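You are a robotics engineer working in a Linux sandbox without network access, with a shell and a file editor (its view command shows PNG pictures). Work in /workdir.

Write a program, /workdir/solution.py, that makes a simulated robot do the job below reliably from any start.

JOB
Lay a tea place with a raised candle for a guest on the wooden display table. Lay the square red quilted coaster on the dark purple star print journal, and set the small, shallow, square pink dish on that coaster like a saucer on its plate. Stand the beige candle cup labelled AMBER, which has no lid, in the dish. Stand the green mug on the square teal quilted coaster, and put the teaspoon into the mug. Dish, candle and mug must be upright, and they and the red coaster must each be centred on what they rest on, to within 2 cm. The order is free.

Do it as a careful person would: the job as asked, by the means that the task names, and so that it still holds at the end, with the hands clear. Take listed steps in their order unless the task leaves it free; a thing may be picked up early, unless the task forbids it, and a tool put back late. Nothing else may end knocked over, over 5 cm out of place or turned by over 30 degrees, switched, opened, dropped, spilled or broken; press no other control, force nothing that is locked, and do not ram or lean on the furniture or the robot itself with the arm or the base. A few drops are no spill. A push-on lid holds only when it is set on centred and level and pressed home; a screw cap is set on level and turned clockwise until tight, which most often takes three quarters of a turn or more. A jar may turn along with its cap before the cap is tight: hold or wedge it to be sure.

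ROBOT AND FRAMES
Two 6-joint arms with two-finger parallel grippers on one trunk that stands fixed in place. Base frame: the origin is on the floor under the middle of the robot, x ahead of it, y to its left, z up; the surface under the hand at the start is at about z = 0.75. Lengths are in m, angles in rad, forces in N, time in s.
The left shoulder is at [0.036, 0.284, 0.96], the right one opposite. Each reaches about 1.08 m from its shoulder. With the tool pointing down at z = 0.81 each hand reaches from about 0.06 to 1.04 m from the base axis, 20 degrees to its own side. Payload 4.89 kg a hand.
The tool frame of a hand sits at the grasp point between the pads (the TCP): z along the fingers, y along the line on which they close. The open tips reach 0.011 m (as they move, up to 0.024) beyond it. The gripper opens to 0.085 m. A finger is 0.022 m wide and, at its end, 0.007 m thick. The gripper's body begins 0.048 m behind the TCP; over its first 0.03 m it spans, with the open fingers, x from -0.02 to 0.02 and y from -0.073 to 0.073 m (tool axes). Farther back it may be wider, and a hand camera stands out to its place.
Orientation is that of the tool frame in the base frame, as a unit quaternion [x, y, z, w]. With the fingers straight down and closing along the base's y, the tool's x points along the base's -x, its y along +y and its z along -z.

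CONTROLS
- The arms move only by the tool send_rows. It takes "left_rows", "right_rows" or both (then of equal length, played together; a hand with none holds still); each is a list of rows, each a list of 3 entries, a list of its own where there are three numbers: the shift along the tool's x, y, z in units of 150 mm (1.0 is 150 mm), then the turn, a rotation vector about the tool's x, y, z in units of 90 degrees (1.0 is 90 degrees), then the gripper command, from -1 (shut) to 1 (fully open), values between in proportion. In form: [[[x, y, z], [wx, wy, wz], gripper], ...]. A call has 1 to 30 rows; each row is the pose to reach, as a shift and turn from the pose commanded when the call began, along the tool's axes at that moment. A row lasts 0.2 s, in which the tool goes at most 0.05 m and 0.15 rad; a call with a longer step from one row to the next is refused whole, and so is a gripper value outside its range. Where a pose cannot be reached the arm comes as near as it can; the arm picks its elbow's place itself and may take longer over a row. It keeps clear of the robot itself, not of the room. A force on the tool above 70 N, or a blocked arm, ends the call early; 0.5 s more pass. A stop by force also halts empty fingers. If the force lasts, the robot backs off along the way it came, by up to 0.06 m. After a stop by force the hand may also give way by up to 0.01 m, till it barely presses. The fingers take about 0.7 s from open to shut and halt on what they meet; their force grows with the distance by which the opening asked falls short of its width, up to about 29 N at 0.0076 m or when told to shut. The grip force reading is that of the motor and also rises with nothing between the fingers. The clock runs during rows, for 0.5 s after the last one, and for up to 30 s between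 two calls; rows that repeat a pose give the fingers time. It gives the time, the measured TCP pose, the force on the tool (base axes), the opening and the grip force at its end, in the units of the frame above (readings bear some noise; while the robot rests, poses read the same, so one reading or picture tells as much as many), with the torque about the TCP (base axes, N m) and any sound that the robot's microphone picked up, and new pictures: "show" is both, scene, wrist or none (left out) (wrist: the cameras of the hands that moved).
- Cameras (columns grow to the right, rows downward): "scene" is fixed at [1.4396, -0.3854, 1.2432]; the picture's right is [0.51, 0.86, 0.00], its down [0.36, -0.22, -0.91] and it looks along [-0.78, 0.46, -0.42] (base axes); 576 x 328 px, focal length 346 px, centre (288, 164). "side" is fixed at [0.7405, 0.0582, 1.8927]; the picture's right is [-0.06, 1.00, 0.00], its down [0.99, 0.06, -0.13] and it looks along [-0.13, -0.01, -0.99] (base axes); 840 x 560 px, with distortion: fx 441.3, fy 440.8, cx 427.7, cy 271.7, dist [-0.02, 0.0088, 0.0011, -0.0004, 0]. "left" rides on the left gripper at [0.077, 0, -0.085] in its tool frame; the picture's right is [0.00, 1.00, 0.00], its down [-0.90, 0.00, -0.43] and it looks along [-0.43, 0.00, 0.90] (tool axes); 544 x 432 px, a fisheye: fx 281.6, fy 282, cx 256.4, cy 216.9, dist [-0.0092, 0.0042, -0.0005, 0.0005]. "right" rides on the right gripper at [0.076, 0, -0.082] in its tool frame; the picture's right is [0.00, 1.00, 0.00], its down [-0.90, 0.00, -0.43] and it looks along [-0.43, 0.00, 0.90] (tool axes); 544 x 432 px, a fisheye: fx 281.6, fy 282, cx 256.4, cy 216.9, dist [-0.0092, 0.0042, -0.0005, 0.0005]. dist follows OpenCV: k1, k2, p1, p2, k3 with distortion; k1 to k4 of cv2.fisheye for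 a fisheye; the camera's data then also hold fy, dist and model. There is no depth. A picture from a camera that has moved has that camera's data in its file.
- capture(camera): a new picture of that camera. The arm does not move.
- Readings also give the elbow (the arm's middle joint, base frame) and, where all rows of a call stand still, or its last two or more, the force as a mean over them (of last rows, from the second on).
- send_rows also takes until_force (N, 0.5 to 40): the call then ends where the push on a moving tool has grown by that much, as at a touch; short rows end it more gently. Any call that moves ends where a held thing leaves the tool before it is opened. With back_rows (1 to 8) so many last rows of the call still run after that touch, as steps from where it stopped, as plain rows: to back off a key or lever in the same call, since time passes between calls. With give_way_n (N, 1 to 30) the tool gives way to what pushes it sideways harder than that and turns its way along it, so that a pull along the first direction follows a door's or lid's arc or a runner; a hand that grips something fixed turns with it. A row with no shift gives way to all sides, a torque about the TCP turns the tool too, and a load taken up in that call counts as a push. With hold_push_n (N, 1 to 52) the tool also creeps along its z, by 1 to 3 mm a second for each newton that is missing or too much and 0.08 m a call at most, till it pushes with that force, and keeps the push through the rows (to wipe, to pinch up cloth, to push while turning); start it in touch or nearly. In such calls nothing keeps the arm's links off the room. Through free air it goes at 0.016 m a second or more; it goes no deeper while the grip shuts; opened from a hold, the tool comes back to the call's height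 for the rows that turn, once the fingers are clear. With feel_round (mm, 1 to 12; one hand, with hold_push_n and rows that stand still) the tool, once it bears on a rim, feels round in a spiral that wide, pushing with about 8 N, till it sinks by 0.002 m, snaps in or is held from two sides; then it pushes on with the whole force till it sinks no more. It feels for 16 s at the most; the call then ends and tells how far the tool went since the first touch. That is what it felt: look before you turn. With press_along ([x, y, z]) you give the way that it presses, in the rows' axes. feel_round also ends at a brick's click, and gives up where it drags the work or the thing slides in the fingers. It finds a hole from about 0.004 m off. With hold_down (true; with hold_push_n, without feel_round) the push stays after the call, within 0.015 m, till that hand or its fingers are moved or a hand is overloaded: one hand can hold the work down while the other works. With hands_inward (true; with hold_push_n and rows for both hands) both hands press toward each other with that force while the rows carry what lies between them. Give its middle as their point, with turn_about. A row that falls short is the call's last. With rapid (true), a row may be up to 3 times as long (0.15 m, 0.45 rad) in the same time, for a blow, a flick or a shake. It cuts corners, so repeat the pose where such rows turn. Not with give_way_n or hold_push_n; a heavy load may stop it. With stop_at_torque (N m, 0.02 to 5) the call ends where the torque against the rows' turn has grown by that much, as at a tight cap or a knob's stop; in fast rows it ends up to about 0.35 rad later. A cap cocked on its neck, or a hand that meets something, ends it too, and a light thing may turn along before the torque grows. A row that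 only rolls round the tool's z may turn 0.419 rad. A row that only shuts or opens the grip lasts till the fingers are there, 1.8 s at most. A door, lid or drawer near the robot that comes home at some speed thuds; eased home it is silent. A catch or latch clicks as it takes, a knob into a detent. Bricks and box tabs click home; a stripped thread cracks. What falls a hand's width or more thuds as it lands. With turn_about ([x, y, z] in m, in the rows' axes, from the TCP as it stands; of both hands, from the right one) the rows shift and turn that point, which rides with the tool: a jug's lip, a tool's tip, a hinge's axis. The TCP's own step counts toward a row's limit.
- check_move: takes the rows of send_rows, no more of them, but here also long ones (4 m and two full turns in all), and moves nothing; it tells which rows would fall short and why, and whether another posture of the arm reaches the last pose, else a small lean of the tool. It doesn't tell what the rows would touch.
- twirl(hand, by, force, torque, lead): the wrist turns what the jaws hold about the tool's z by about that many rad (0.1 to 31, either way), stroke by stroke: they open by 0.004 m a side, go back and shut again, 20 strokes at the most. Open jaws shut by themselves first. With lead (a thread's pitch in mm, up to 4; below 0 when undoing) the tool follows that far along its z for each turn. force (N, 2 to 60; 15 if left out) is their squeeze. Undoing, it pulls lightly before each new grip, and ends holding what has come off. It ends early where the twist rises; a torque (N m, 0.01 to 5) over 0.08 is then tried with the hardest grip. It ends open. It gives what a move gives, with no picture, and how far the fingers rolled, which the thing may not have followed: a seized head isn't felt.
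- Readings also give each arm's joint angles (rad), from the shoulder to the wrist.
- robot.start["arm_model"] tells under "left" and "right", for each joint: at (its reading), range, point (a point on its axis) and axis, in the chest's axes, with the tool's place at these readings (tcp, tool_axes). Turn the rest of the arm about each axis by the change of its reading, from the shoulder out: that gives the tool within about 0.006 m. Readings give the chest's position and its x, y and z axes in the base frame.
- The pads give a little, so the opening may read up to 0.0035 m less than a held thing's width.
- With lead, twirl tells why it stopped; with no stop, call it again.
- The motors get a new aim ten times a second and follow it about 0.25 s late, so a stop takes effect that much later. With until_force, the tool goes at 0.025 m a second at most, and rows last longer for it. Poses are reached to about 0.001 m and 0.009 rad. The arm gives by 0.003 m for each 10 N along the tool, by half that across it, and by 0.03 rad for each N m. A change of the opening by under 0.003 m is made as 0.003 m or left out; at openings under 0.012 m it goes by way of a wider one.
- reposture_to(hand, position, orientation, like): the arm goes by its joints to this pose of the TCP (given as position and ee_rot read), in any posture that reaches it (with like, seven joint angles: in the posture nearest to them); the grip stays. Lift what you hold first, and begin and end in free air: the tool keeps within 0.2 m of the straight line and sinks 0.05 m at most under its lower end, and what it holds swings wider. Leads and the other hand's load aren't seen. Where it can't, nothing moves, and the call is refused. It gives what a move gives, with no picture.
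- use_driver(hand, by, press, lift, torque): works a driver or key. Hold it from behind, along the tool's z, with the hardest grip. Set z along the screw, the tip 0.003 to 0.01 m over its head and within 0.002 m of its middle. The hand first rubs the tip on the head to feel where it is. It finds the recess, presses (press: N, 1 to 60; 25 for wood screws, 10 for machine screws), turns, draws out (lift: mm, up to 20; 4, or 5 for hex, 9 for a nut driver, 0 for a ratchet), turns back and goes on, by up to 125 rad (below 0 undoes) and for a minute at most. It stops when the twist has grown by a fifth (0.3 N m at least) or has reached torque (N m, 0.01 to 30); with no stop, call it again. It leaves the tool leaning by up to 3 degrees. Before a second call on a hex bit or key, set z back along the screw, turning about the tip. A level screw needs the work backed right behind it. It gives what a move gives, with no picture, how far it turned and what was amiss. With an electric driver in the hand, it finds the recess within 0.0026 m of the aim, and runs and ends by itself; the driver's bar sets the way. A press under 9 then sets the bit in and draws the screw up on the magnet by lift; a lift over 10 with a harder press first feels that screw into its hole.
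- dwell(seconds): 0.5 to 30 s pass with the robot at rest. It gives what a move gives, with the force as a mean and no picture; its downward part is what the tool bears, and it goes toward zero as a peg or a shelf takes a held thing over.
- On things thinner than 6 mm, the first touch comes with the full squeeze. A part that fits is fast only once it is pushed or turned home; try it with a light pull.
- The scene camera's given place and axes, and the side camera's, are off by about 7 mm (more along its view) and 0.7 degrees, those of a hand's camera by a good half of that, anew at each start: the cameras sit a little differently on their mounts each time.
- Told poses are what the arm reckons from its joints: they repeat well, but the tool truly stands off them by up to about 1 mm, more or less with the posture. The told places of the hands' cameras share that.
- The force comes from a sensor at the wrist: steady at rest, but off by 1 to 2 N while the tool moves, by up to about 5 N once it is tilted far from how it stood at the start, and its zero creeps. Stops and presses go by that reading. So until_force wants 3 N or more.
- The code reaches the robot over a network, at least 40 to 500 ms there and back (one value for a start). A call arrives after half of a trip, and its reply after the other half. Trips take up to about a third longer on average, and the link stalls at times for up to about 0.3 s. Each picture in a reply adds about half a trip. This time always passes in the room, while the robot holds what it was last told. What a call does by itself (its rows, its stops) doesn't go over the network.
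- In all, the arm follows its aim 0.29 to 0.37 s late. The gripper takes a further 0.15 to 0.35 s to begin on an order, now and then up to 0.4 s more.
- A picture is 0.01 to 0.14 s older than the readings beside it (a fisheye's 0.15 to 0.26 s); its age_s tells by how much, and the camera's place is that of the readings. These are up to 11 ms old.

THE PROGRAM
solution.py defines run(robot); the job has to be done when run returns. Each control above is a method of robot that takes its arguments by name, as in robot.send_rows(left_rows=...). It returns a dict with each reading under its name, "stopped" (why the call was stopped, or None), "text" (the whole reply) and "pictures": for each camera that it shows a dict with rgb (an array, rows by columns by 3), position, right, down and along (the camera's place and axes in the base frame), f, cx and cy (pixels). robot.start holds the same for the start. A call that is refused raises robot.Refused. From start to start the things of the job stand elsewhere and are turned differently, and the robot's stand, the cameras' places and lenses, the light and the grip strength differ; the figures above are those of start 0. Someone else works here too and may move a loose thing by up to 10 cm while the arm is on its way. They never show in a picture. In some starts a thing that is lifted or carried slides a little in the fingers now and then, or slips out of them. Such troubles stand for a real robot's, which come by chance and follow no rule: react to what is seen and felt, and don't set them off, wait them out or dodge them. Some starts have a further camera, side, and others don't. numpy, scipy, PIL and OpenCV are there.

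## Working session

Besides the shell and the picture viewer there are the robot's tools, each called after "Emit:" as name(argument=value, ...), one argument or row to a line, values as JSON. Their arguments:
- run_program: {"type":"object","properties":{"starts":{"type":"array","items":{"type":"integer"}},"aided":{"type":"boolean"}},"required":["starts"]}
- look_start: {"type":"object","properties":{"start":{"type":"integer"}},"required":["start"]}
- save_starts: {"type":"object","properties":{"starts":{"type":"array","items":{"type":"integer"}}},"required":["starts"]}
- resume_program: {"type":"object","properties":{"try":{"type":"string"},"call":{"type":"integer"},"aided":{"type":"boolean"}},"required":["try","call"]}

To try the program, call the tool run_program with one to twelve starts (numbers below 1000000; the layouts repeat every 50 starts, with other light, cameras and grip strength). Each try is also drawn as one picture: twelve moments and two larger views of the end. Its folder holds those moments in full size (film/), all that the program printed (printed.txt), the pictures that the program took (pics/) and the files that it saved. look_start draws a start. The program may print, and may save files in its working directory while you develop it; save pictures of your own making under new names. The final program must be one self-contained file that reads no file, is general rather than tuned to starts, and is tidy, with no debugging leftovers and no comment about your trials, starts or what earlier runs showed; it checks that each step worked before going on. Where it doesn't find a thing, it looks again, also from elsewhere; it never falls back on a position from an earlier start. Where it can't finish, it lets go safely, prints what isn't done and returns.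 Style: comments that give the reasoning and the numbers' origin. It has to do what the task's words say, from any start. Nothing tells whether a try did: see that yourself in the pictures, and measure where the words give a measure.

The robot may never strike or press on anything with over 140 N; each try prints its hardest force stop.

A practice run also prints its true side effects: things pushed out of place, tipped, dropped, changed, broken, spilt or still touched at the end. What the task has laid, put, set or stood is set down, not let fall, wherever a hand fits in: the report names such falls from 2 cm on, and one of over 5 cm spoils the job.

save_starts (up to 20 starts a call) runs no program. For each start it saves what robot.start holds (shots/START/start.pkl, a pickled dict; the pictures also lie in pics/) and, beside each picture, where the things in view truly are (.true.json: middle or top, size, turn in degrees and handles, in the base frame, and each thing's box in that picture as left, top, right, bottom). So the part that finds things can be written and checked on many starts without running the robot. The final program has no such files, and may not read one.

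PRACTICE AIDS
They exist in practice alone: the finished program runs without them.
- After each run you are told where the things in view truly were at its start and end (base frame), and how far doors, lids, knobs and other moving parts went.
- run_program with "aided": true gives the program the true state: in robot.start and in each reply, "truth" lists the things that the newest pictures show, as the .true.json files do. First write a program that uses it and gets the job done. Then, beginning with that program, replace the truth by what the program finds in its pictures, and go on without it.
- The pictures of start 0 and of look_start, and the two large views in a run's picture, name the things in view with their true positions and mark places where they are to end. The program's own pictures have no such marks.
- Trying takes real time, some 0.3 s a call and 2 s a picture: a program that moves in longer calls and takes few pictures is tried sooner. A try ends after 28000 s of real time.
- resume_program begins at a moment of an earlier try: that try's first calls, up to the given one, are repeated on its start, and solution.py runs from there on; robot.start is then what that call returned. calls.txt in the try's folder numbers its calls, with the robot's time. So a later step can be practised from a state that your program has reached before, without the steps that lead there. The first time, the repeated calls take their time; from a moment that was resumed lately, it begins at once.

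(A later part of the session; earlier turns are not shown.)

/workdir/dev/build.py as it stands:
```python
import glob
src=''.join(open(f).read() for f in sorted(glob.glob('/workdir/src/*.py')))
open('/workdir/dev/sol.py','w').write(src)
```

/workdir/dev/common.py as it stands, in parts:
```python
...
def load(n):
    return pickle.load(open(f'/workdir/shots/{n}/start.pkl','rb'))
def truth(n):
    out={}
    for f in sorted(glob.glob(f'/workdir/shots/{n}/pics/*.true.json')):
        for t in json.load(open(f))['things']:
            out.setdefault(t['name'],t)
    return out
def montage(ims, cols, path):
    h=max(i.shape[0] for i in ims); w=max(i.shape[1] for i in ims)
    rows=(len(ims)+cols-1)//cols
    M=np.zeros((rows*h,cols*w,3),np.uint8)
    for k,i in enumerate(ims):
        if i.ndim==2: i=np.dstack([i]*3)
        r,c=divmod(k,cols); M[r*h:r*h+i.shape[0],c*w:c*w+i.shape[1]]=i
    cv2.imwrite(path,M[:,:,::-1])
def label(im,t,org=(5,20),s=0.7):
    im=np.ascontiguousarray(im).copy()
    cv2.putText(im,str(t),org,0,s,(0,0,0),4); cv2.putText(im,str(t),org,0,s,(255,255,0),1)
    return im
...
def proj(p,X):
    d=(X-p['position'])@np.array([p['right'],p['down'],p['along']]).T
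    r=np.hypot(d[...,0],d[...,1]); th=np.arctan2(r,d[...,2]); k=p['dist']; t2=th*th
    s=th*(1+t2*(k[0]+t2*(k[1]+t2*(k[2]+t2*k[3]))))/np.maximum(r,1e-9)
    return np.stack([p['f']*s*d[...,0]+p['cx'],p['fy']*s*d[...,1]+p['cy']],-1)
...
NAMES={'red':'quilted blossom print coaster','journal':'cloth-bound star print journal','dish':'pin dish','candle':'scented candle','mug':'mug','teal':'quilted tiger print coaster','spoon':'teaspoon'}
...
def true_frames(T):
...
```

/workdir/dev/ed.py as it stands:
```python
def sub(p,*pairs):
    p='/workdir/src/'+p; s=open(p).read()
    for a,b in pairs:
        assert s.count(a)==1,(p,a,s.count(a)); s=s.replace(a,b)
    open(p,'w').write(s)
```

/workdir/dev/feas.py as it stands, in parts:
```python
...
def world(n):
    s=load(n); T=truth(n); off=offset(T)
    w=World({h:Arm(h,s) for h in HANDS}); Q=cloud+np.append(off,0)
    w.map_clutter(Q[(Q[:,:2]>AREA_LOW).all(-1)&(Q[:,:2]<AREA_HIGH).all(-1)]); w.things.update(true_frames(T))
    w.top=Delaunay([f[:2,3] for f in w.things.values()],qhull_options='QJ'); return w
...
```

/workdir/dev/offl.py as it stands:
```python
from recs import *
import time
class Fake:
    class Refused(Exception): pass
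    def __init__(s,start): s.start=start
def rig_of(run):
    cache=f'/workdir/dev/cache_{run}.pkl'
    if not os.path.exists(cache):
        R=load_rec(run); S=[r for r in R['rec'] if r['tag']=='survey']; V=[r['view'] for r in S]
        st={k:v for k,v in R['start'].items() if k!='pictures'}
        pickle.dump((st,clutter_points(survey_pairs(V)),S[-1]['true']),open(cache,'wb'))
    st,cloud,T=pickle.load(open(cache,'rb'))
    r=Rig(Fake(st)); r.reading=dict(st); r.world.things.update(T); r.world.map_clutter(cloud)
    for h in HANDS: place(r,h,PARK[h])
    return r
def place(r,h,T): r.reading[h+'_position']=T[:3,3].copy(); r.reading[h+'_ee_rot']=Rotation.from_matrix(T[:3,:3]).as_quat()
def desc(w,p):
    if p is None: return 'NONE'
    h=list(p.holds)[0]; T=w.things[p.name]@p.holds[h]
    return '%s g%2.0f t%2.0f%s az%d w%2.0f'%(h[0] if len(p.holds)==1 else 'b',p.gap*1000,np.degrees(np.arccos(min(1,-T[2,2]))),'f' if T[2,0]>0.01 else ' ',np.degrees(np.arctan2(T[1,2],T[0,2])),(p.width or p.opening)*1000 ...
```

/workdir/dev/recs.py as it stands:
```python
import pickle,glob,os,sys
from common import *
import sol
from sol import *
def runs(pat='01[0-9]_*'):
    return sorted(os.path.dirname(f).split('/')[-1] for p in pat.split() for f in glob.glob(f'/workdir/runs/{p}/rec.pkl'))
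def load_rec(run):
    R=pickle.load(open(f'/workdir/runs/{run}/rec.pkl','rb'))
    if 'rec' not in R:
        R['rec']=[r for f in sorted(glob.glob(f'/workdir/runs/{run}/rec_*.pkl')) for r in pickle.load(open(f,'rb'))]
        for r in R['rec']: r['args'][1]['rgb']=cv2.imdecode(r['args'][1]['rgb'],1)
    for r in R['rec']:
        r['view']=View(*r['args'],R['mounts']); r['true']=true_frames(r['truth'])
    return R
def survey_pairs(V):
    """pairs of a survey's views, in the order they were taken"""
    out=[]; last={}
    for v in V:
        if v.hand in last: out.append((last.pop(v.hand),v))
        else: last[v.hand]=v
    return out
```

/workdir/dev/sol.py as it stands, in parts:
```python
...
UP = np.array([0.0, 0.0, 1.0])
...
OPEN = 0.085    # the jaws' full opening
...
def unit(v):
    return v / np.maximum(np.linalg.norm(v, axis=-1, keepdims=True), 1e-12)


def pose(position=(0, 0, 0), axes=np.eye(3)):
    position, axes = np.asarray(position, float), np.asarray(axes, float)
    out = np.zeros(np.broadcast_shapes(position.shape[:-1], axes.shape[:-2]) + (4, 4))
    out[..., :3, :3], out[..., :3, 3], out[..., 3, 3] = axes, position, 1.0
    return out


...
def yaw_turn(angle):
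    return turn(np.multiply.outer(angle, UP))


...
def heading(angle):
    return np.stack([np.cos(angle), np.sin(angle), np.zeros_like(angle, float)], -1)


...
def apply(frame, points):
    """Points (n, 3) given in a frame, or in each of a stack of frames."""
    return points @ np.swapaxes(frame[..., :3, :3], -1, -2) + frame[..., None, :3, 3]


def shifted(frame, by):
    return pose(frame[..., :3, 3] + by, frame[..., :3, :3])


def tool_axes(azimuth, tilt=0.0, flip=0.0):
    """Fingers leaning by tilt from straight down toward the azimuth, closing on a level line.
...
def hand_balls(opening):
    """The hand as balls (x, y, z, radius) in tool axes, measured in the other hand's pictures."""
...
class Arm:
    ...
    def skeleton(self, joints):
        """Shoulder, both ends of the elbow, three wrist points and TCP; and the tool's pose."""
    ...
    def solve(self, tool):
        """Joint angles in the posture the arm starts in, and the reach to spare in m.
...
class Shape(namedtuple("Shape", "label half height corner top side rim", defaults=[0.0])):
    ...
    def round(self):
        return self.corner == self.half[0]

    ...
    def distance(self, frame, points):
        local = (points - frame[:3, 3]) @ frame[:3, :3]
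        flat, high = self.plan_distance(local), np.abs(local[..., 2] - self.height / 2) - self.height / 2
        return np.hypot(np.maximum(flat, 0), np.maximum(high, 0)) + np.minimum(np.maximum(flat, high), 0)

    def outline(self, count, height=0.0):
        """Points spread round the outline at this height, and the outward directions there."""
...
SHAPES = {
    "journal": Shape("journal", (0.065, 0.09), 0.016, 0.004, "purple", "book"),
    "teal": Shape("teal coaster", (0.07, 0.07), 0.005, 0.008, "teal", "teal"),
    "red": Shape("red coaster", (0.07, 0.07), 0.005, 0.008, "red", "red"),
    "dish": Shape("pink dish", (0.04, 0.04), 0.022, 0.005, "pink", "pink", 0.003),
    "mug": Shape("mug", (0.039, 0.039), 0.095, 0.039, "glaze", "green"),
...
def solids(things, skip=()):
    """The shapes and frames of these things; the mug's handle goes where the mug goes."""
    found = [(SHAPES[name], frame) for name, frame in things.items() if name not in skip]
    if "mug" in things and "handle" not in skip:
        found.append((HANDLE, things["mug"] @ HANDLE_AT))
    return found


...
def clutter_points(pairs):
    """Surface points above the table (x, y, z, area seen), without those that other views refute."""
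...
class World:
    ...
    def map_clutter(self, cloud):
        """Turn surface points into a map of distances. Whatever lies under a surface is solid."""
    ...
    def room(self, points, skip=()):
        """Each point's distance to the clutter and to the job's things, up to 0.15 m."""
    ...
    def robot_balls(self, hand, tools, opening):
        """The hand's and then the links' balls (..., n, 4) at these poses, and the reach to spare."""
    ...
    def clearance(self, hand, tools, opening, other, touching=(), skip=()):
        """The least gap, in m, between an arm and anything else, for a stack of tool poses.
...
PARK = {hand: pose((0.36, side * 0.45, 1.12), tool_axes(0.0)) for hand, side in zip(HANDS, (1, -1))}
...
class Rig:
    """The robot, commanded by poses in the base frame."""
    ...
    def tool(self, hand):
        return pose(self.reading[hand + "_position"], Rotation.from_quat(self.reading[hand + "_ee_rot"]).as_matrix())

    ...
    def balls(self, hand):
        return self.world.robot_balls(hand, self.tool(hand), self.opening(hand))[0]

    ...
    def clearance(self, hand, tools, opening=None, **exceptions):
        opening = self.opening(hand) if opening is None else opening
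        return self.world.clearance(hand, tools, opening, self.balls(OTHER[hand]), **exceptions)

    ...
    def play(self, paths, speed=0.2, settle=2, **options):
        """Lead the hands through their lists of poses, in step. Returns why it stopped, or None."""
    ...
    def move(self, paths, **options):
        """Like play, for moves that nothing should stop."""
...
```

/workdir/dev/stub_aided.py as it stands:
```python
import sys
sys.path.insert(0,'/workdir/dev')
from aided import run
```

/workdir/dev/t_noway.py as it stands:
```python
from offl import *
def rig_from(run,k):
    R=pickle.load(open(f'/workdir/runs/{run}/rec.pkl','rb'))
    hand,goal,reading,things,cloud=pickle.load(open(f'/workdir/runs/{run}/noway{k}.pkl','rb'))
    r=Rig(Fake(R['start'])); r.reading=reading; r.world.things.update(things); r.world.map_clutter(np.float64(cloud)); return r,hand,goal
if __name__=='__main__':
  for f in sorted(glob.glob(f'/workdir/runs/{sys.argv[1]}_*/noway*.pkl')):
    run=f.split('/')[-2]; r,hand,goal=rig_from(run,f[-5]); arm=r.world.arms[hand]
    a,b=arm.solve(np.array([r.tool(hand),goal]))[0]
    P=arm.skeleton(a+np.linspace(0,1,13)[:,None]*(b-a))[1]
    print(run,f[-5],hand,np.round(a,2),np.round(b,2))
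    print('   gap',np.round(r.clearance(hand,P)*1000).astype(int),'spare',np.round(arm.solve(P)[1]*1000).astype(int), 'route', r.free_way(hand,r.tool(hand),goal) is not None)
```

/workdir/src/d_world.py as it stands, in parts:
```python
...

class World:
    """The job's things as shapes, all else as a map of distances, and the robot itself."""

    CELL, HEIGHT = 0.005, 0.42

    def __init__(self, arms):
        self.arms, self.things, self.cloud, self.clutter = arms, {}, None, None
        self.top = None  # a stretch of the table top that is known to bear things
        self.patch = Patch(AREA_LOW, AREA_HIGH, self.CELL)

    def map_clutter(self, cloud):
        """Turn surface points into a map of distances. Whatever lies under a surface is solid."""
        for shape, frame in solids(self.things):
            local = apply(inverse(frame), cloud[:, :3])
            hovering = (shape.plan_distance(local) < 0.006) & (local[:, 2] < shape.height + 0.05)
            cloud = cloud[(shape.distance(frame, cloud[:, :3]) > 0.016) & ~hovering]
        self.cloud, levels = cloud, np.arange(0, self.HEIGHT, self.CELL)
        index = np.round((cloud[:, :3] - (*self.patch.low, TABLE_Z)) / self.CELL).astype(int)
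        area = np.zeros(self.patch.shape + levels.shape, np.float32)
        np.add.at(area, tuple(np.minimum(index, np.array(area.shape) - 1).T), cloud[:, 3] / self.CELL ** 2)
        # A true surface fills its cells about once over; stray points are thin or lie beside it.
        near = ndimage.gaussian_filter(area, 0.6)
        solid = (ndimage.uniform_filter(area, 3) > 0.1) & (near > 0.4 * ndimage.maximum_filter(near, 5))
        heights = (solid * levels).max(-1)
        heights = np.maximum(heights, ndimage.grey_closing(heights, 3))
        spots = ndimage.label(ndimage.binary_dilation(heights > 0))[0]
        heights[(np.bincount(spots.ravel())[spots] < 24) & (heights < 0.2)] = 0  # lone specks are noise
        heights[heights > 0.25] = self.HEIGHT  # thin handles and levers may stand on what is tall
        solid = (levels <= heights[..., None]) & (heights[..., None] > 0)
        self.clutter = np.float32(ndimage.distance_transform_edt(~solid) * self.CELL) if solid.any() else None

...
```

```bash
cd /workdir/dev; cat t_map.py t_bind.py; cat > t_noway2.py <<'EOF'
from t_noway import *
ims=[]
for run,k in (('016_start1',1),('016_start12',1),('016_start19',1)):
    r,hand,goal=rig_from(run,k); w=r.world; arm=w.arms[hand]
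    H=((w.clutter==0)*np.arange(w.clutter.shape[2])).max(-1)*w.CELL
    im=cv2.applyColorMap(np.uint8(np.clip(H/0.42*255,0,255)),cv2.COLORMAP_JET)[:,:,::-1].copy(); im[H==0]=255
    im=cv2.resize(im,None,fx=2,fy=2,interpolation=0)
    px=lambda p:(int((p[1]-AREA_LOW[1])/w.CELL*2),int((p[0]-AREA_LOW[0])/w.CELL*2))
    a,b=arm.solve(np.array([r.tool(hand),goal]))[0]
    P=arm.skeleton(a+np.linspace(0,1,13)[:,None]*(b-a))[1]
    for T in P: cv2.circle(im,px(T[:3,3]),3,(0,0,0),-1)
    for sh,f in solids(w.things): cv2.polylines(im,[np.int32([px(p) for p in apply(f,sh.outline(24)[0])])],True,(255,0,255))
    g=r.clearance(hand,P); T=P[np.argmin(g)]; B=w.robot_balls(hand,T,OPEN)[0]; room=w.room(B[:,:3])-B[:,3]; j=np.argmin(room)
    print(run,'worst',g.min().round(3),'ball',j,B[j].round(3),room[j].round(3))
    cv2.circle(im,px(B[j]),int(B[j,3]/w.CELL*2),(255,0,0),2)
    ims.append(label(im,run))
montage(ims,3,'/workdir/view/a.png')
EOF
OMP_NUM_THREADS=1 python3 t_noway2.py
```

```text
from offl import *
def hmap(w,t=''):
    I=np.arange(w.clutter.shape[2])*w.CELL; h=((w.clutter==0)*I).max(-1)
    im=cv2.applyColorMap(np.uint8(np.clip(np.sqrt(h/0.3)*255,0,255)),cv2.COLORMAP_TURBO)[:,:,::-1].copy(); im[h==0]=(60,40,20)
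    im=cv2.resize(im,None,fx=4,fy=4,interpolation=cv2.INTER_NEAREST).copy()
    px=lambda P: np.int32(((P[...,:2]-w.patch.low)/w.CELL+0.5)*4)[...,::-1]
    for sh,f in solids(w.things): cv2.polylines(im,[np.ascontiguousarray(px(apply(f,sh.outline(24)[0])))],True,(255,255,255),1)
    return label(im[30:-40,130:-150],t,s=0.5)
if __name__=='__main__':
    montage([hmap(rig_of(run).world,run) for run in runs(sys.argv[1])],2,'../view/a.png')
from offl import *
from t_map import hmap
def state(run,t):
    R=pickle.load(open(f'/workdir/runs/{run}/rec.pkl','rb'))
    cache=f'cloud_{run}.pkl'
    if not os.path.exists(cache):
        S=list(itertools.takewhile(lambda r:r['tag']=='survey',R['rec'])); V=[View(*r['args'],R['mounts']) for r in S]
        pickle.dump((clutter_points(survey_pairs(V)),true_frames(S[-1]['truth'])),open(cache,'wb'))
    cloud,T0=pickle.load(open(cache,'rb'))
    st={k:v for k,v in R['start'].items() if k!='pictures'}; r=Rig(Fake(st)); r.reading=dict(st)
    r.world.things.update(T0); r.world.map_clutter(cloud)
    x=min(R['rec'],key=lambda x:abs(x['time']-t)); r.world.things.update(x['things'])
    for h in HANDS: place(r,h,PARK[h])
    return r
if __name__=='__main__':
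  ims=[]
  for spec in sys.argv[2:]:
    run,t=spec.split(':'); r=state(run,float(t)); w=r.world; name=sys.argv[1]
    t0=time.time(); p=plan_move(w,name,goals_for(name,w.things),r.random,0.001); print(run,desc(w,p),'%.1fs'%(time.time()-t0))
    for g in grips_for(name):
        pick=hover_clearance(w,w.things[name],g.holds,g.opening,touching=(name,)); k=np.argsort(-pick)[:24]
        place_,cost=rate_goals(w,name,{h:x[k,None] for h,x in g.holds.items()},g.opening,goals_for(name,w.things))
        print('  ',list(g.holds),'pick',np.round(pick[k[:8]]*1000),'place',np.round(place_.max(1)[:8]*1000))
    ims.append(hmap(w,run))
  montage(ims,2,'../view/a.png')
016_start1 worst -0.028 ball 38 [0.395 0.329 1.244 0.042] -0.028
016_start12 worst -0.015 ball 18 [0.873 0.232 1.002 0.015] -0.015
016_start19 worst -0.0 ball 44 [0.714 0.234 1.141 0.04 ] -0.0
```

View /workdir/view/a.png

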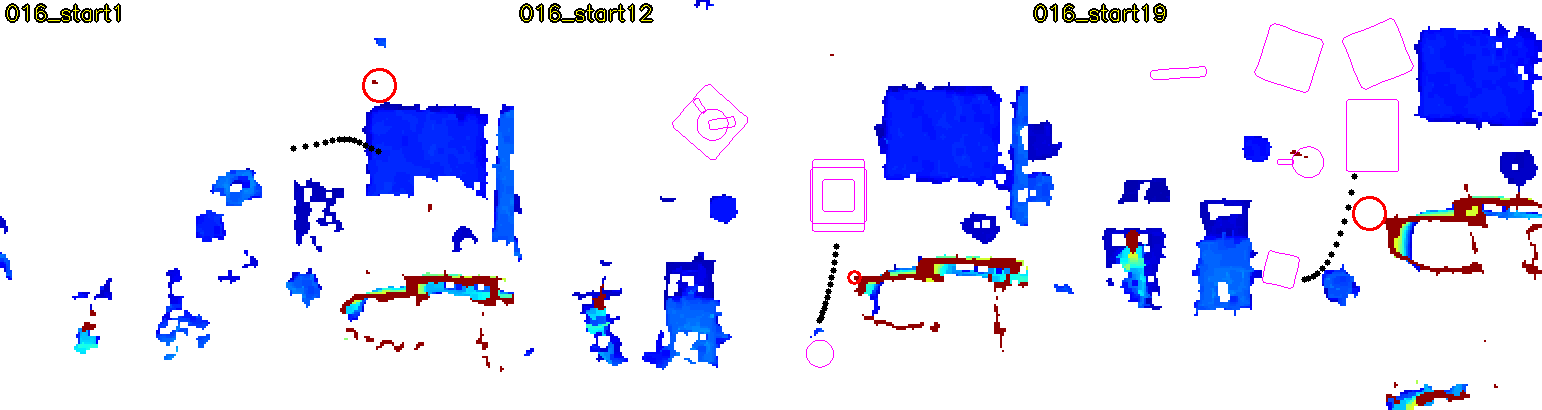

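```bash
cd /workdir/dev; cat > t_ghost.py <<'EOF'
from offl import *
def cloud_of(run,first=False):
    cache=f'/workdir/dev/cloud2_{run}.pkl'
    if not os.path.exists(cache):
        R=load_rec(run); S=list(itertools.takewhile(lambda r:r['tag']=='survey',R['rec'])); P=survey_pairs([r['view'] for r in S])
        pickle.dump((np.float32(clutter_points(P)),S[-1]['true'],R['start']),open(cache,'wb'))
    c,T,st=pickle.load(open(cache,'rb')); return np.float64(c),T,st
def rig2(run):
    c,T,st=cloud_of(run); r=Rig(Fake(st)); r.reading=dict(st); r.world.things.update(T); r.world.map_clutter(c)
    for h in HANDS: place(r,h,PARK[h])
    return r
if __name__=='__main__':
  for run in runs(sys.argv[1]):
    w=rig2(run).world; H=((w.clutter==0)*np.arange(w.clutter.shape[2])).max(-1)*w.CELL
    L,n=ndimage.label(ndimage.binary_dilation(H>0)); out=[]
    for k in range(1,n+1):
        cells=np.argwhere((L==k)&(H>0))
        if len(cells)<60:
            xy=w.patch.place(cells); d=np.linalg.norm(w.cloud[:,None,:2]-xy.mean(0),axis=-1)[:,0]<0.012+0.5*np.ptp(xy,axis=0).max()
            z=w.cloud[d,2]
            if len(z): out.append('(%.2f,%.2f) c%d/%d h%.2f z%.2f-%.2f n%d a%.1f'%(*xy.mean(0),len(cells),(L==k).sum(),H[L==k].max(),*np.percentile(z,[10,90]),len(z),w.cloud[d,3].sum()*1e4))
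    print(run,*out,sep='\n   ')
EOF
OMP_NUM_THREADS=1 python3 t_ghost.py '016_*'
```

```text
016_start1
   (0.18,0.02) c21/37 h0.12 z0.84-0.87 n108 a6.0
   (0.38,0.32) c2/8 h0.42 z1.01-1.01 n93 a0.8
   (0.70,0.45) c7/18 h0.42 z1.17-1.19 n64 a2.0
   (0.72,-0.61) c25/44 h0.04 z0.78-0.79 n97 a6.1
   (0.82,-0.35) c15/30 h0.03 z0.77-0.78 n48 a3.0
   (0.85,-0.61) c51/72 h0.10 z0.79-0.84 n232 a14.6
   (0.88,-0.42) c14/31 h0.04 z0.78-0.81 n69 a4.4
   (0.97,0.59) c1/5 h0.42 z1.24-1.25 n14 a0.9
   (1.03,0.30) c52/109 h0.42 z0.80-1.07 n310 a19.5
   (1.02,0.58) c13/29 h0.42 z1.20-1.23 n43 a2.7
   (1.05,0.38) c9/25 h0.42 z1.05-1.06 n51 a3.2
   (1.05,0.43) c12/27 h0.42 z1.08-1.16 n199 a12.5
   (1.05,0.59) c9/21 h0.42 z1.16-1.21 n123 a7.8
   (1.09,0.60) c11/28 h0.42 z1.15-1.18 n41 a2.6
   (1.09,-0.57) c17/36 h0.07 z0.79-0.82 n82 a5.2
   (1.10,0.63) c3/10 h0.42 z1.16-1.17 n8 a0.5
016_start12
   (0.19,-0.14) c24/44 h0.07 z0.78-0.82 n109 a6.9
   (0.69,-0.61) c27/44 h0.04 z0.78-0.78 n87 a5.5
   (0.68,-0.24) c18/38 h0.03 z0.77-0.78 n173 a6.2
   (0.80,-0.61) c32/51 h0.10 z0.79-0.84 n251 a15.8
   (0.82,0.19) c5/14 h0.42 z1.09-1.10 n22 a1.4
   (0.84,-0.39) c17/34 h0.04 z0.78-0.78 n50 a3.1
   (0.99,0.59) c46/94 h0.42 z1.16-1.24 n296 a18.7
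   (0.99,0.43) c13/27 h0.42 z1.08-1.14 n193 a12.2
   (1.06,-0.58) c17/36 h0.07 z0.79-0.82 n107 a6.7
   (1.05,0.65) c4/13 h0.42 z1.16-1.17 n11 a0.7
   (1.05,0.60) c4/12 h0.42 z1.21-1.22 n10 a0.6
016_start19
   (0.56,0.05) c13/34 h0.42 z1.16-1.19 n115 a5.4
   (0.56,0.44) c5/14 h0.42 z1.20-1.21 n78 a1.0
   (0.79,0.49) c19/45 h0.42 z1.12-1.22 n94 a4.7
   (0.77,0.54) c5/19 h0.42 z1.26-1.28 n20 a1.1
   (0.85,0.63) c44/73 h0.42 z1.13-1.29 n887 a55.9
   (0.90,-0.53) c30/53 h0.09 z0.79-0.83 n231 a14.6
   (1.14,0.30) c2/8 h0.42 z0.83-1.45 n13 a0.8
   (1.14,0.55) c4/12 h0.42 z1.04-1.18 n48 a3.0
   (1.18,0.56) c13/32 h0.10 z0.80-0.85 n104 a6.6
016_start27
   (0.19,-0.17) c27/43 h0.06 z0.78-0.80 n104 a6.6
   (0.67,0.45) c4/13 h0.42 z1.18-1.19 n61 a1.6
   (0.67,-0.24) c38/79 h0.03 z0.77-0.78 n293 a11.1
   (0.69,-0.61) c27/41 h0.03 z0.77-0.78 n63 a4.0
   (0.69,0.46) c3/11 h0.42 z1.18-1.19 n22 a0.7
   (0.80,-0.61) c32/48 h0.10 z0.78-0.83 n236 a14.9
   (0.83,-0.37) c23/42 h0.03 z0.77-0.78 n86 a5.4
   (0.95,0.58) c11/28 h0.42 z1.23-1.26 n62 a3.9
   (1.01,0.59) c52/84 h0.42 z1.16-1.24 n279 a17.6
   (1.02,0.11) c11/25 h0.07 z0.79-0.82 n47 a2.9
   (1.11,-0.25) c35/70 h0.09 z0.80-0.84 n252 a15.5
016_start3
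   (0.18,-0.16) c27/42 h0.06 z0.78-0.80 n209 a13.0
   (0.66,-0.61) c53/73 h0.04 z0.77-0.79 n164 a10.3
   (0.73,-0.25) c20/42 h0.03 z0.77-0.78 n76 a4.8
   (0.80,-0.61) c34/52 h0.10 z0.78-0.84 n217 a13.7
   (0.87,0.00) c10/24 h0.04 z0.78-0.79 n44 a2.7
   (0.90,0.57) c1/5 h0.42 z1.16-1.27 n14 a0.9
   (0.93,-0.56) c16/35 h0.05 z0.78-0.80 n61 a3.8
   (0.95,0.10) c24/45 h0.09 z0.78-0.83 n195 a12.3
   (0.99,0.59) c44/79 h0.42 z1.16-1.25 n304 a19.2
   (1.00,0.43) c24/44 h0.42 z1.07-1.16 n243 a15.3
   (1.05,-0.56) c35/68 h0.08 z0.79-0.82 n160 a10.1
   (1.05,0.29) c13/34 h0.06 z0.79-0.81 n61 a3.5
   (1.05,0.60) c2/8 h0.42 z1.17-1.21 n12 a0.8
   (1.06,-0.37) c14/29 h0.13 z0.79-0.88 n65 a4.1
   (1.07,-0.29) c10/24 h0.07 z0.79-0.82 n70 a4.4
   (1.09,-0.38) c21/40 h0.09 z0.80-0.85 n116 a7.3
   (1.13,-0.22) c18/40 h0.07 z0.81-0.83 n60 a3.6
016_start33
   (0.19,-0.15) c29/44 h0.08 z0.78-0.82 n166 a10.3
   (0.50,-0.59) c10/28 h0.03 z0.77-0.78 n47 a3.0
   (0.71,-0.21) c12/26 h0.04 z0.77-0.78 n184 a6.5
   (0.85,-0.61) c43/63 h0.09 z0.79-0.84 n208 a13.1
   (0.84,-0.46) c20/40 h0.03 z0.77-0.78 n81 a5.1
   (0.84,-0.40) c15/40 h0.03 z0.77-0.78 n108 a6.8
   (0.86,-0.34) c21/44 h0.04 z0.77-0.78 n112 a6.9
   (0.89,0.15) c20/38 h0.08 z0.79-0.85 n235 a12.8
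   (0.89,0.66) c1/4 h0.24 z0.98-0.99 n12 a0.8
   (0.92,-0.43) c9/24 h0.06 z0.78-0.80 n47 a3.0
   (1.02,0.58) c3/10 h0.42 z1.23-1.24 n10 a0.6
   (1.04,0.43) c16/31 h0.42 z1.08-1.14 n165 a10.4
   (1.06,0.59) c32/62 h0.42 z1.16-1.22 n209 a13.2
   (1.08,-0.57) c12/25 h0.08 z0.79-0.82 n77 a4.9
   (1.10,-0.30) c11/26 h0.09 z0.81-0.84 n76 a4.8
```

```bash
cd /workdir/dev; cat > /tmp/e4.py <<'EOF'
from ed import sub
sub('d_world.py',
('''        heights = (solid * levels).max(-1)
        heights = np.maximum(heights, ndimage.grey_closing(heights, 3))
        spots = ndimage.label(ndimage.binary_dilation(heights > 0))[0]
        heights[(np.bincount(spots.ravel())[spots] < 24) & (heights < 0.2)] = 0  # lone specks are noise
''','''        # Small patches high in the air, with nothing to stand on within 5 cm, are false matches.
        high = levels > 0.2
        footed = ndimage.maximum_filter(solid[..., (levels > 0.1) & ~high].any(-1), 21)
        solid &= ~(high & (specks(solid[..., high].any(-1), 60) & ~footed)[..., None])
        heights = (solid * levels).max(-1)
        heights = np.maximum(heights, ndimage.grey_closing(heights, 3))
        heights[specks(heights > 0, 24) & (heights < 0.2)] = 0  # and so are lone low ones
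'''),
('''class World:
''','''def specks(mask, size):
    """Where a mask has spots of fewer cells than this, counting a seam of one cell round each."""
    spots = ndimage.label(ndimage.binary_dilation(mask))[0]
    return np.bincount(spots.ravel())[spots] < size


class World:
'''))
EOF
PYTHONPATH=. python3 /tmp/e4.py; python3 build.py; OMP_NUM_THREADS=1 python3 t_noway.py 016 | grep route | sed 's/spare.*route/route/'
cat > t_hit.py <<'EOF'
from t_ghost import *
run='016_start27'; R=load_rec(run); r=rig2(run); w=r.world
X=[x for x in R['rec'] if 495<x['time']<535]
for x in X:
    v=x['view']; w.things.update(x['things']); B=w.robot_balls(v.hand,v.tool,v.opening)[0]
    g=SHAPES['dish'].distance(w.things['dish'],B[:,:3])-B[:,3]; j=np.argmin(g)
    print('%.0f'%x['time'],v.hand,np.round(v.tool[:3,3],3),np.round(v.tool[:3,2],2),'dish gap %.0f ball %d'%(g[j]*1000,j),B[j].round(3),np.round(w.arms[v.hand].solve(v.tool)[0],2),'true dish',np.round(x['true']['dish'][:3,3],3))
print(len(hand_balls(OPEN)))
EOF
OMP_NUM_THREADS=1 python3 t_hit.py; awk '$2>495 && $2<530' ../runs/016_start27/calls.txt
```

```text
   gap [92 73 54 44 42 45 55 69 78 71 64 58 48] route True
   gap [92 82 72 70 78 91 92 92 86 72 65 70 64] route True
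   gap [92 89 85 89 92 92 92 91 86 80 74 69 63] route True
   gap [ 13   9   5  -1  -7  -8 -12 -15  -2  -1  11  29  49] route True
   gap [13 16 16 17 17 18 19 20 27 39 48 60 75] route True
   gap [ 13 -13 -40 -32 -15  -7  26  85  86  87  87  88  88] route True
   gap [87 59 40 28 36 52 22  2  0 20 46 49 33] route True
508 left [1.065 0.112 0.906] [ 0.92  0.1  -0.39] dish gap 70 ball 47 [0.791 0.102 0.881 0.042] [ 0.24  1.44  0.4   3.    1.89 -3.  ] true dish [0.692 0.176 0.771]
511 left [1.051 0.099 0.923] [ 0.92  0.1  -0.39] dish gap 83 ball 47 [0.778 0.089 0.898 0.042] [ 0.26  1.38  0.49  3.02  1.91 -2.99] true dish [0.692 0.176 0.771]
514 left [1.026 0.075 0.923] [ 0.92  0.1  -0.39] dish gap 88 ball 47 [0.752 0.066 0.899 0.042] [ 0.3   1.32  0.61  3.07  1.95 -2.97] true dish [0.692 0.176 0.771]
516 left [1.005 0.054 0.906] [ 0.91  0.11 -0.39] dish gap 84 ball 45 [0.772 0.125 0.91  0.04 ] [ 0.33  1.32  0.67  3.12  1.99 -2.95] true dish [0.692 0.176 0.771]
520 left [0.934 0.062 0.85 ] [ 0.92  0.13 -0.38] dish gap 16 ball 43 [0.718 0.165 0.851 0.042] [ 0.36  1.24  1.02  3.39  2.03 -2.94] true dish [0.657 0.196 0.771]
524 left [0.823 0.119 0.872] [ 0.91  0.15 -0.39] dish gap 54 ball 43 [0.605 0.217 0.878 0.042] [ 0.34  0.98  1.54  3.64  2.03 -2.93] true dish [0.586 0.234 0.75 ]
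527 left [0.757 0.146 0.895] [ 0.91  0.15 -0.39] dish gap 79 ball 27 [0.653 0.129 0.895 0.024] [ 0.34  0.85  1.78  3.76  2.03 -2.93] true dish [0.586 0.234 0.75 ]
531 left [0.72  0.16  0.895] [ 0.91  0.15 -0.39] dish gap 85 ball 27 [0.617 0.143 0.895 0.024] [ 0.34  0.81  1.9   3.84  2.03 -2.93] true dish [0.586 0.234 0.75 ]
534 left [0.685 0.175 0.895] [ 0.91  0.15 -0.39] dish gap 86 ball 0 [0.688 0.213 0.882 0.004] [ 0.33  0.77  2.02  3.91  2.03 -2.93] true dish [0.586 0.234 0.75 ]
534 right [ 0.363 -0.451  1.12 ] [-0.  0. -1.] dish gap 701 ball 28 [ 0.078 -0.269  1.07   0.056] [-0.56 -0.53  2.01  1.47  1.57 -0.56] true dish [0.586 0.234 0.75 ]
28
212 495.6 s send_rows
213 501.6 s send_rows
214 504.0 s send_rows
215 508.1 s send_rows
216 508.5 s capture
217 511.1 s send_rows
218 511.5 s capture
219 513.6 s send_rows
220 514.1 s capture
221 516.2 s send_rows
222 516.6 s capture
223 520.1 s send_rows
224 520.6 s capture
225 524.1 s send_rows
226 524.5 s capture
227 527.4 s send_rows
228 527.9 s capture
```

```bash
cd /workdir; cat > solution.py <<'EOF'
import sys,pickle
sys.path.insert(0,'/workdir/dev')
from sol import *
def run(robot):
    r=robot.dwell(seconds=0.5); out={'r':r}
    for c in ('scene','side','right'):
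        try: out[c]=robot.capture(camera=c)['pictures'][c]
        except Exception as e: print(c,e)
    print(r['text'][:900])
    R=pickle.load(open('/workdir/runs/016_start27/rec.pkl','rb'))
    class P:
        start=dict(R['start'],**{k:v for k,v in r.items()}); Refused=robot.Refused; send_rows=robot.send_rows
    g=Rig(P); g.asked['left']=0.0
    for k,T in enumerate([pose((0.45,-0.22,0.93),tool_axes(math.radians(60),math.radians(50))),pose((0.62,-0.16,0.9),tool_axes(math.radians(75),math.radians(55)))]):
        g.move({'right':T},settle=3); out['r%d'%k]=robot.capture(camera='right')['pictures']['right']
    pickle.dump(out,open('hit.pkl','wb'))
EOF
```

```text
(no output)
```

Emit:
resume_program(
  try="016_start27",
  call=223,
)

```text
start 27: the program ran to its end; ended at 532 s after 8 calls; force stops 0; side effects: candle table is still touched; picture: runs/017_start27/film.png
truly, at the start (base frame, m): quilted blossom print coaster middle [0.439, 0.211, 0.752], turned -14.0 degrees; cloth-bound star print journal middle [0.693, 0.175, 0.758], turned -176.0 degrees; pin dish middle [0.997, -0.018, 0.761], turned -150.0 degrees; scented candle middle [1.073, 0.113, 0.794], turned 40.0 degrees; mug middle [0.82, -0.038, 0.797], turned -90.0 degrees; quilted tiger print coaster middle [0.43, 0.021, 0.752], turned -88.0 degrees; teaspoon middle [0.437, -0.231, 0.757], turned -143.0 degrees; ticket roll middle [0.7, -0.1, 0.778], turned -90.0 degrees; thank-you card middle [0.69, -0.25, 0.75], turned -88.0 degrees; thank-you card middle [0.69, -0.36, 0.75], turned -92.0 degrees; security tag pin middle [0.815, -0.342, 0.765], turned -90.0 degrees; folded orange grove print pyjama shorts middle [0.516, 0.449, 0.802], turned -92.0 degrees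; security tag middle [0.815, -0.35, 0.76], turned -90.0 degrees; folded orange grove print pyjama shorts middle [0.511, 0.446, 0.781], turned -90.0 degrees; ticket printer print key middle [0.966, -0.218, 0.842], slid to -0.0 (shut 0.0, open 0.002); embossing press lever middle [0.956, -0.41, 1.013], turned to -0.0 degrees (shut 0.0, open 58.0)
truly, at the end (base frame, m): quilted blossom print coaster middle [0.657, 0.196, 0.768], turned -90.0 degrees; cloth-bound star print journal middle [0.693, 0.175, 0.758], turned -176.0 degrees; pin dish middle [0.657, 0.196, 0.782], turned 179.0 degrees; scented candle middle [0.942, 0.063, 0.82], turned 42.0 degrees; mug middle [0.425, 0.012, 0.802], turned -121.0 degrees; quilted tiger print coaster middle [0.43, 0.021, 0.752], turned -88.0 degrees; teaspoon middle [0.43, 0.043, 0.823], turned -75.0 degrees; ticket roll middle [0.7, -0.1, 0.778], turned -90.0 degrees; thank-you card middle [0.69, -0.25, 0.75], turned -88.0 degrees; ticket printer middle [0.96, -0.18, 0.795], turned -90.0 degrees; thank-you card middle [0.69, -0.36, 0.75], turned -92.0 degrees; ticket printer lid middle [1.044, -0.18, 0.844], turned to -0.0 degrees (shut 0.0, open 105.0); ticket printer print key middle [0.966, -0.218, 0.842], slid to -0.0 (shut 0.0, open 0.002); security tag pin middle [0.815, -0.342, 0.765], turned -90.0 degrees; security tag middle [0.815, -0.35, 0.76], turned -90.0 degrees; ticket printer power dial middle [1.01, -0.25, 0.8], turned to 0.0 degrees (shut 0.0, open 90.0)
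truly, parts that move: ticket printer print key slides from 0 (shut) to 2 (open) mm: -0 at the start, -0 to -0 on the way, -0 at the end; embossing press lever turns from 0 (shut) to 58 (open) degrees: -0 at the start, -0 to -0 on the way, -0 at the end; ticket printer lid turns from 0 (shut) to 105 (open) degrees: -0 at the start, -0 to -0 on the way, -0 at the end; ticket printer power dial turns from 0 (shut) to 90 (open) degrees: 0 at the start, 0 to 0 on the way, 0 at the end; embossing press ram slides from 0 (shut) to 27 (open) mm: -0 at the start, -0 to -0 on the way, -0 at the end
time: 521.5
left_position: [0.934, 0.0611, 0.8501]
left_ee_rot: [0.829, 0.057, 0.555, -0.04]
left_force: [-1.2, -0.5, -2.8]
left_mean force: [-1.17, -0.43, -2.93]
left_torque: [0.04, 0.06, 0.04]
left_width: 0.068
left_grip_force: 39.7
left_joint angles: [0.361, 1.237, 0.0, 1.016, 3.386, 2.032, -2.939]
left_elbow: [0.4329, 0.2711, 1.0991]
right_position: [0.3627, -0.4507, 1.1201]
right_ee_rot: [-0.002, 1.0, 0.002, -0.002]
right_force: [-0.8, -0.4, -0.2]
right_mean force: [-0.87, -0.26, -0.23]
right_torque: [0.06, -0.12, 0.0]
right_width: 0.024
right_grip_force: 0.1
right_joint angles: [-0.559, -0.534, 0.0, 2.011, 1.471, 1.569, -0.562]
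right_elbow: [-0.1201, -0.3002, 1.326]
chest position: [-0.0001, 0.0001, 0.9599]
chest axes: [[1.0, 0.0, -0.0001], [0.0, 1.0, 0.0], [0.0001, 0.0, 1.0]]
```

```bash
cd /workdir/dev; cp stub_aided.py ../solution.py; cat > t_hit2.py <<'EOF'
from t_ghost import *
O=pickle.load(open('/workdir/runs/017_start27/hit.pkl','rb')); r=rig2('016_start27'); r.reading=O['r']; B=r.balls('left')
ims=[]
for k in ('r0','r1'):
    p=O[k]; im=cv2.resize(np.uint8(p['rgb']),None,fx=2,fy=2,interpolation=cv2.INTER_CUBIC)
    im=np.uint8(255*(im/255.)**0.7)
    for j,b in enumerate(B):
        if j<35: continue
        d=b[:3]-p['position']; u=unit(np.cross(d,UP)); v=unit(np.cross(d,u)); a=np.linspace(0,6.29,30)[:,None]
        cv2.polylines(im,[np.int32(2*proj(p,b[:3]+b[3]*(np.cos(a)*u+np.sin(a)*v)))],True,(255,255,0) if j==43 else (0,255,0),1)
    ims.append(im[60:620,150:950])
montage(ims,2,'../view/a.png')
EOF
python3 t_hit2.py
```

```text
(no output)
```

View /workdir/view/a.png

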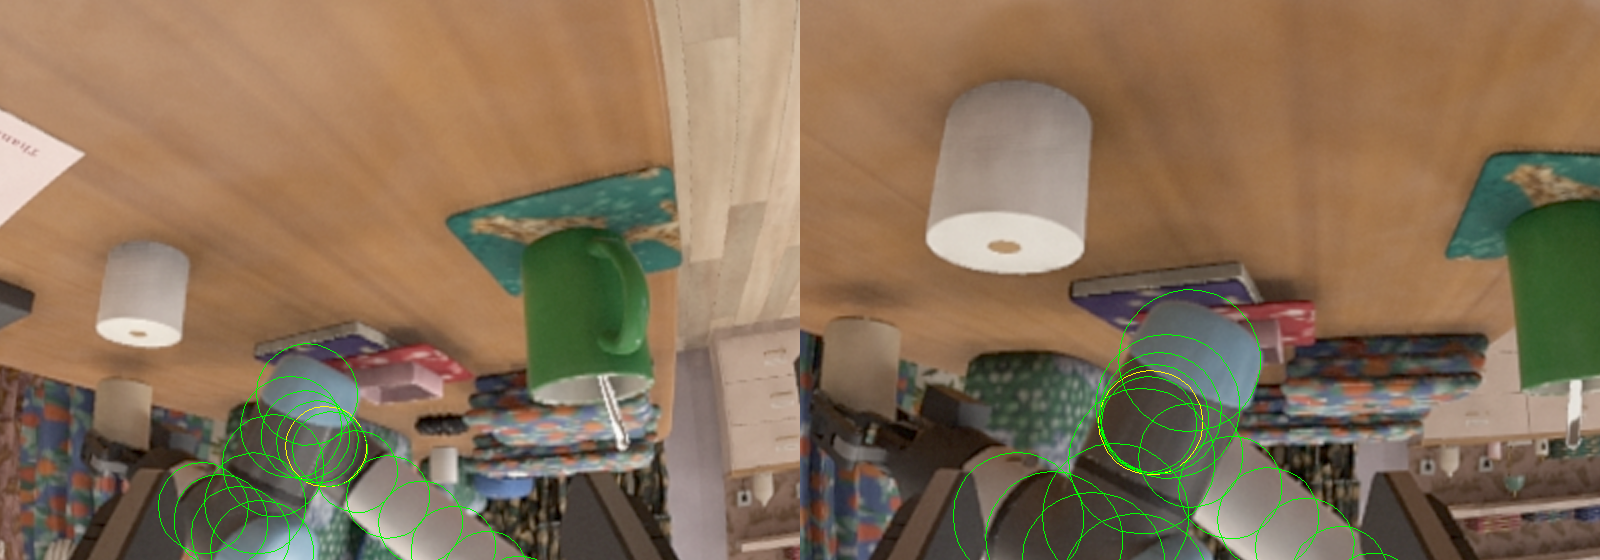

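```bash
cd /workdir; python3 - <<'EOF'
import pickle
O=pickle.load(open('/workdir/runs/017_start27/hit.pkl','rb')); print(O['r'].keys()); print(O['r']['text'][900:]); print(O.keys())
EOF
cat > solution.py <<'EOF'
import sys,pickle
sys.path.insert(0,'/workdir/dev')
from sol import *
def run(robot):
    R=pickle.load(open('/workdir/runs/016_start27/rec.pkl','rb'))
    class P:
        start=dict(R['start'],**robot.start); Refused=robot.Refused; send_rows=robot.send_rows
    g=Rig(P); g.asked['left']=0.0; T=g.tool('left')
    for dz in (0.004,0,-0.003,-0.006,-0.009,-0.012,-0.015,-0.018,-0.021):
        st=g.play({'left':shifted(T,dz*UP)},speed=0.02,settle=3)
        print(dz,np.round((g.tool('left')-T)[:3,3]*1000,1),st,{k:v for k,v in g.reading.items() if 'lean' in k or 'touch' in k},g.reading['left_force'])
        if st: break
    g.play({'left':shifted(T,0.012*UP)},speed=0.02,settle=3)
EOF
```

```text
dict_keys(['stopped', 'text', 'time', 'left_position', 'left_ee_rot', 'left_force', 'left_mean force', 'left_torque', 'left_width', 'left_grip_force', 'left_joint angles', 'left_elbow', 'right_position', 'right_ee_rot', 'right_force', 'right_mean force', 'right_torque', 'right_width', 'right_grip_force', 'right_joint angles', 'right_elbow', 'chest position', 'chest axes', 'pictures'])

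dict_keys(['r', 'scene', 'side', 'right', 'r0', 'r1'])
```

Emit:
resume_program(
  try="016_start27",
  call=223,
)

```text
start 27: the program ran to its end; ended at 539 s after 9 calls; force stops 0; side effects: candle table is still touched; picture: runs/018_start27/film.png
truly, at the start (base frame, m): quilted blossom print coaster middle [0.439, 0.211, 0.752], turned -14.0 degrees; cloth-bound star print journal middle [0.693, 0.175, 0.758], turned -176.0 degrees; pin dish middle [0.997, -0.018, 0.761], turned -150.0 degrees; scented candle middle [1.073, 0.113, 0.794], turned 40.0 degrees; mug middle [0.82, -0.038, 0.797], turned -90.0 degrees; quilted tiger print coaster middle [0.43, 0.021, 0.752], turned -88.0 degrees; teaspoon middle [0.437, -0.231, 0.757], turned -143.0 degrees; ticket roll middle [0.7, -0.1, 0.778], turned -90.0 degrees; thank-you card middle [0.69, -0.25, 0.75], turned -88.0 degrees; thank-you card middle [0.69, -0.36, 0.75], turned -92.0 degrees; security tag pin middle [0.815, -0.342, 0.765], turned -90.0 degrees; folded orange grove print pyjama shorts middle [0.516, 0.449, 0.802], turned -92.0 degrees; security tag middle [0.815, -0.35, 0.76], turned -90.0 degrees; folded orange grove print pyjama shorts middle [0.511, 0.446, 0.781], turned -90.0 degrees; ticket printer print key middle [0.966, -0.218, 0.842], slid to -0.0 (shut 0.0, open 0.002); embossing press lever middle [0.956, -0.41, 1.013], turned to -0.0 degrees (shut 0.0, open 58.0)
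truly, at the end (base frame, m): quilted blossom print coaster middle [0.652, 0.197, 0.768], turned -90.0 degrees; cloth-bound star print journal middle [0.693, 0.175, 0.758], turned -176.0 degrees; pin dish middle [0.644, 0.199, 0.782], turned 177.0 degrees; scented candle middle [0.941, 0.063, 0.828], turned 42.0 degrees; mug middle [0.425, 0.012, 0.802], turned -121.0 degrees; quilted tiger print coaster middle [0.43, 0.021, 0.752], turned -88.0 degrees; teaspoon middle [0.43, 0.043, 0.823], turned -75.0 degrees; ticket printer middle [0.96, -0.18, 0.795], turned -90.0 degrees; ticket printer lid middle [1.044, -0.18, 0.844], turned to -0.0 degrees (shut 0.0, open 105.0); ticket roll middle [1.036, -0.18, 0.805], turned 0.0 degrees; ticket printer print key middle [0.966, -0.218, 0.842], slid to -0.0 (shut 0.0, open 0.002); ticket roll middle [0.7, -0.1, 0.778], turned -90.0 degrees; ticket printer power dial middle [1.01, -0.25, 0.8], turned to 0.0 degrees (shut 0.0, open 90.0); thank-you card middle [0.69, -0.25, 0.75], turned -88.0 degrees; security tag pin middle [0.815, -0.342, 0.765], turned -90.0 degrees; security tag middle [0.815, -0.35, 0.76], turned -90.0 degrees
truly, parts that move: ticket printer print key slides from 0 (shut) to 2 (open) mm: -0 at the start, -0 to -0 on the way, -0 at the end; embossing press lever turns from 0 (shut) to 58 (open) degrees: -0 at the start, -0 to -0 on the way, -0 at the end; ticket printer lid turns from 0 (shut) to 105 (open) degrees: -0 at the start, -0 to -0 on the way, -0 at the end; ticket printer power dial turns from 0 (shut) to 90 (open) degrees: 0 at the start, 0 to 0 on the way, 0 at the end
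0.004 [-0.1  0.5  4.1] None {} [-1.7, -1.7, -3.3]
0 [-0.1 -0.5 -0.6] None {} [-1.5, -1.3, -2.6]
-0.003 [ 0.7  0.3 -1.3] None {'the left forearm leant on something, up to 8 N': ''} [-1.9, -1.4, -2.7]
-0.006 [-0.1 -0.2 -2.7] None {'the left forearm leant on something, up to 22 N': ''} [-1.5, -1.1, -2.2]
-0.009 [ 0.1 -0.6 -5. ] None {'the left forearm leant on something, up to 36 N': ''} [-1.4, -0.3, -3.1]
-0.012 [-0.1 -0.9 -8.2] None {'the left forearm leant on something, up to 53 N': ''} [-2.3, -0.4, -2.6]
-0.015 [  1.8   1.1 -10.8] None {'the left forearm leant on something, up to 66 N': ''} [-0.9, -0.8, -2.6]
-0.018 [  3.1   1.7 -11.2] stopped in row 5 (left hand): the arm was blocked (forearm on something outside); the commanded pose is now the measured one {'the left forearm leant on something, up to 81 N': ''} [-1.9, 0.7, -2.6]
```

```bash
cd /workdir; cat > dev/exp_links.py <<'EOF'
import sys,pickle
sys.path.insert(0,'/workdir/dev')
from sol import *
from common import true_frames
def run(robot):
    g=Rig(robot); arm=g.world.arms['left']; T={}
    def see():
        r=robot.capture(camera='scene')
        for t in r['truth']: T[t['name']]=t
        return true_frames(T)['mug'][:3,3], T['mug'].get('tilt',0)
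    def at(k,W,tilt=88):
        p=np.array(W)+(0.25,0,0.1); az=-0.3
        for _ in range(12):
            tool=pose(p,tool_axes(az,math.radians(tilt),0 if False else 1)); q=arm.solve(tool)[0]
            p=p+W-arm.skeleton(q)[0][k]; az=-q[0]+0.45
        return tool
    def goto(tool,speed=0.15):
        a,b=arm.solve(np.array([g.tool('left'),tool]))[0]
        return g.play({'left':arm.skeleton(a+np.linspace(0,1,12)[1:,None]*(b-a))[1]},speed=speed,settle=3)
    g.move({'right':PARK['right']})
    print({k:np.round(v,3).tolist() for k,v in robot.start['arm_model']['left'].items() if k=='point'}, np.round(arm.skeleton(arm.solve(g.tool('left'))[0])[0]-robot.start['chest position'],3).tolist())
    def probe(name,k,ang,z,d0=0.125,tilt=88):
        m,_=see(); ahead=unit((m-arm.base)*(1,1,0)); d=yaw_turn(math.radians(ang))@ahead
        W=lambda s,zz=z: np.array([*(m-s*d)[:2],zz])
        goto(at(k,W(d0,0.97),tilt)); goto(at(k,W(d0),tilt),0.08)
        for s in np.arange(d0,0.06,-0.005):
            if s<d0: g.play({'left':at(k,W(s),tilt)},speed=0.02,settle=2)
            m2,tl=see(); lean=[x for x in g.reading if 'lean' in x]
            if np.linalg.norm(m2-m)>0.003 or tl>1 or lean: break
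        q=arm.solve(g.tool('left'))[0]; P=arm.skeleton(q)[0]; a=heading(-q[0]); v=(m2-P[k])*(1,1,0)
        B=g.balls('left'); gap=SHAPES['mug'].distance(pose(m2),B[:,:3])-B[:,3]
        print(name,'s',round(s,3),'moved',np.round((m2-m)*1000),'tilt',tl,lean,'dist-r %.1f'%(1000*(np.linalg.norm(v)-0.039)),'dir %.0f'%np.degrees(math.atan2(v@np.cross(UP,a),v@a)),'z %.3f'%P[k][2],'model gap %.1f ball %d'%(gap.min()*1000,gap.argmin()),'q',np.round(q,2))
        goto(at(k,W(s+0.02),tilt),0.05); goto(at(k,W(s+0.02,0.97),tilt),0.1)
    for a in PROBES: probe(*a)
PROBES=[('w1 ahead',3,10,0.835),('w1 45',3,50,0.835),('w1 side',3,95,0.835,0.135),('w1 back',3,135,0.835,0.14),('w2 side',4,-90,0.86),('w2 back',4,-140,0.86)]
EOF
printf "import sys\nsys.path.insert(0,'/workdir/dev')\nfrom exp_links import run\n" > solution.py; cd dev; python3 - <<'EOF'
from common import *
for n in (1,2,5,6,7,9):
    T=truth(n); print(n,{k:np.round(T[v]['centre'][:2],2).tolist() for k,v in NAMES.items() if k in('mug','dish','candle','journal')},T['mug']['yaw'],T['ticket roll']['centre'])
print(truth(1)['quilted tiger print tote bag'])
EOF
```

```text
Traceback (most recent call last):
  File "<stdin>", line 3, in <module>
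KeyError: 'ticket roll'
```

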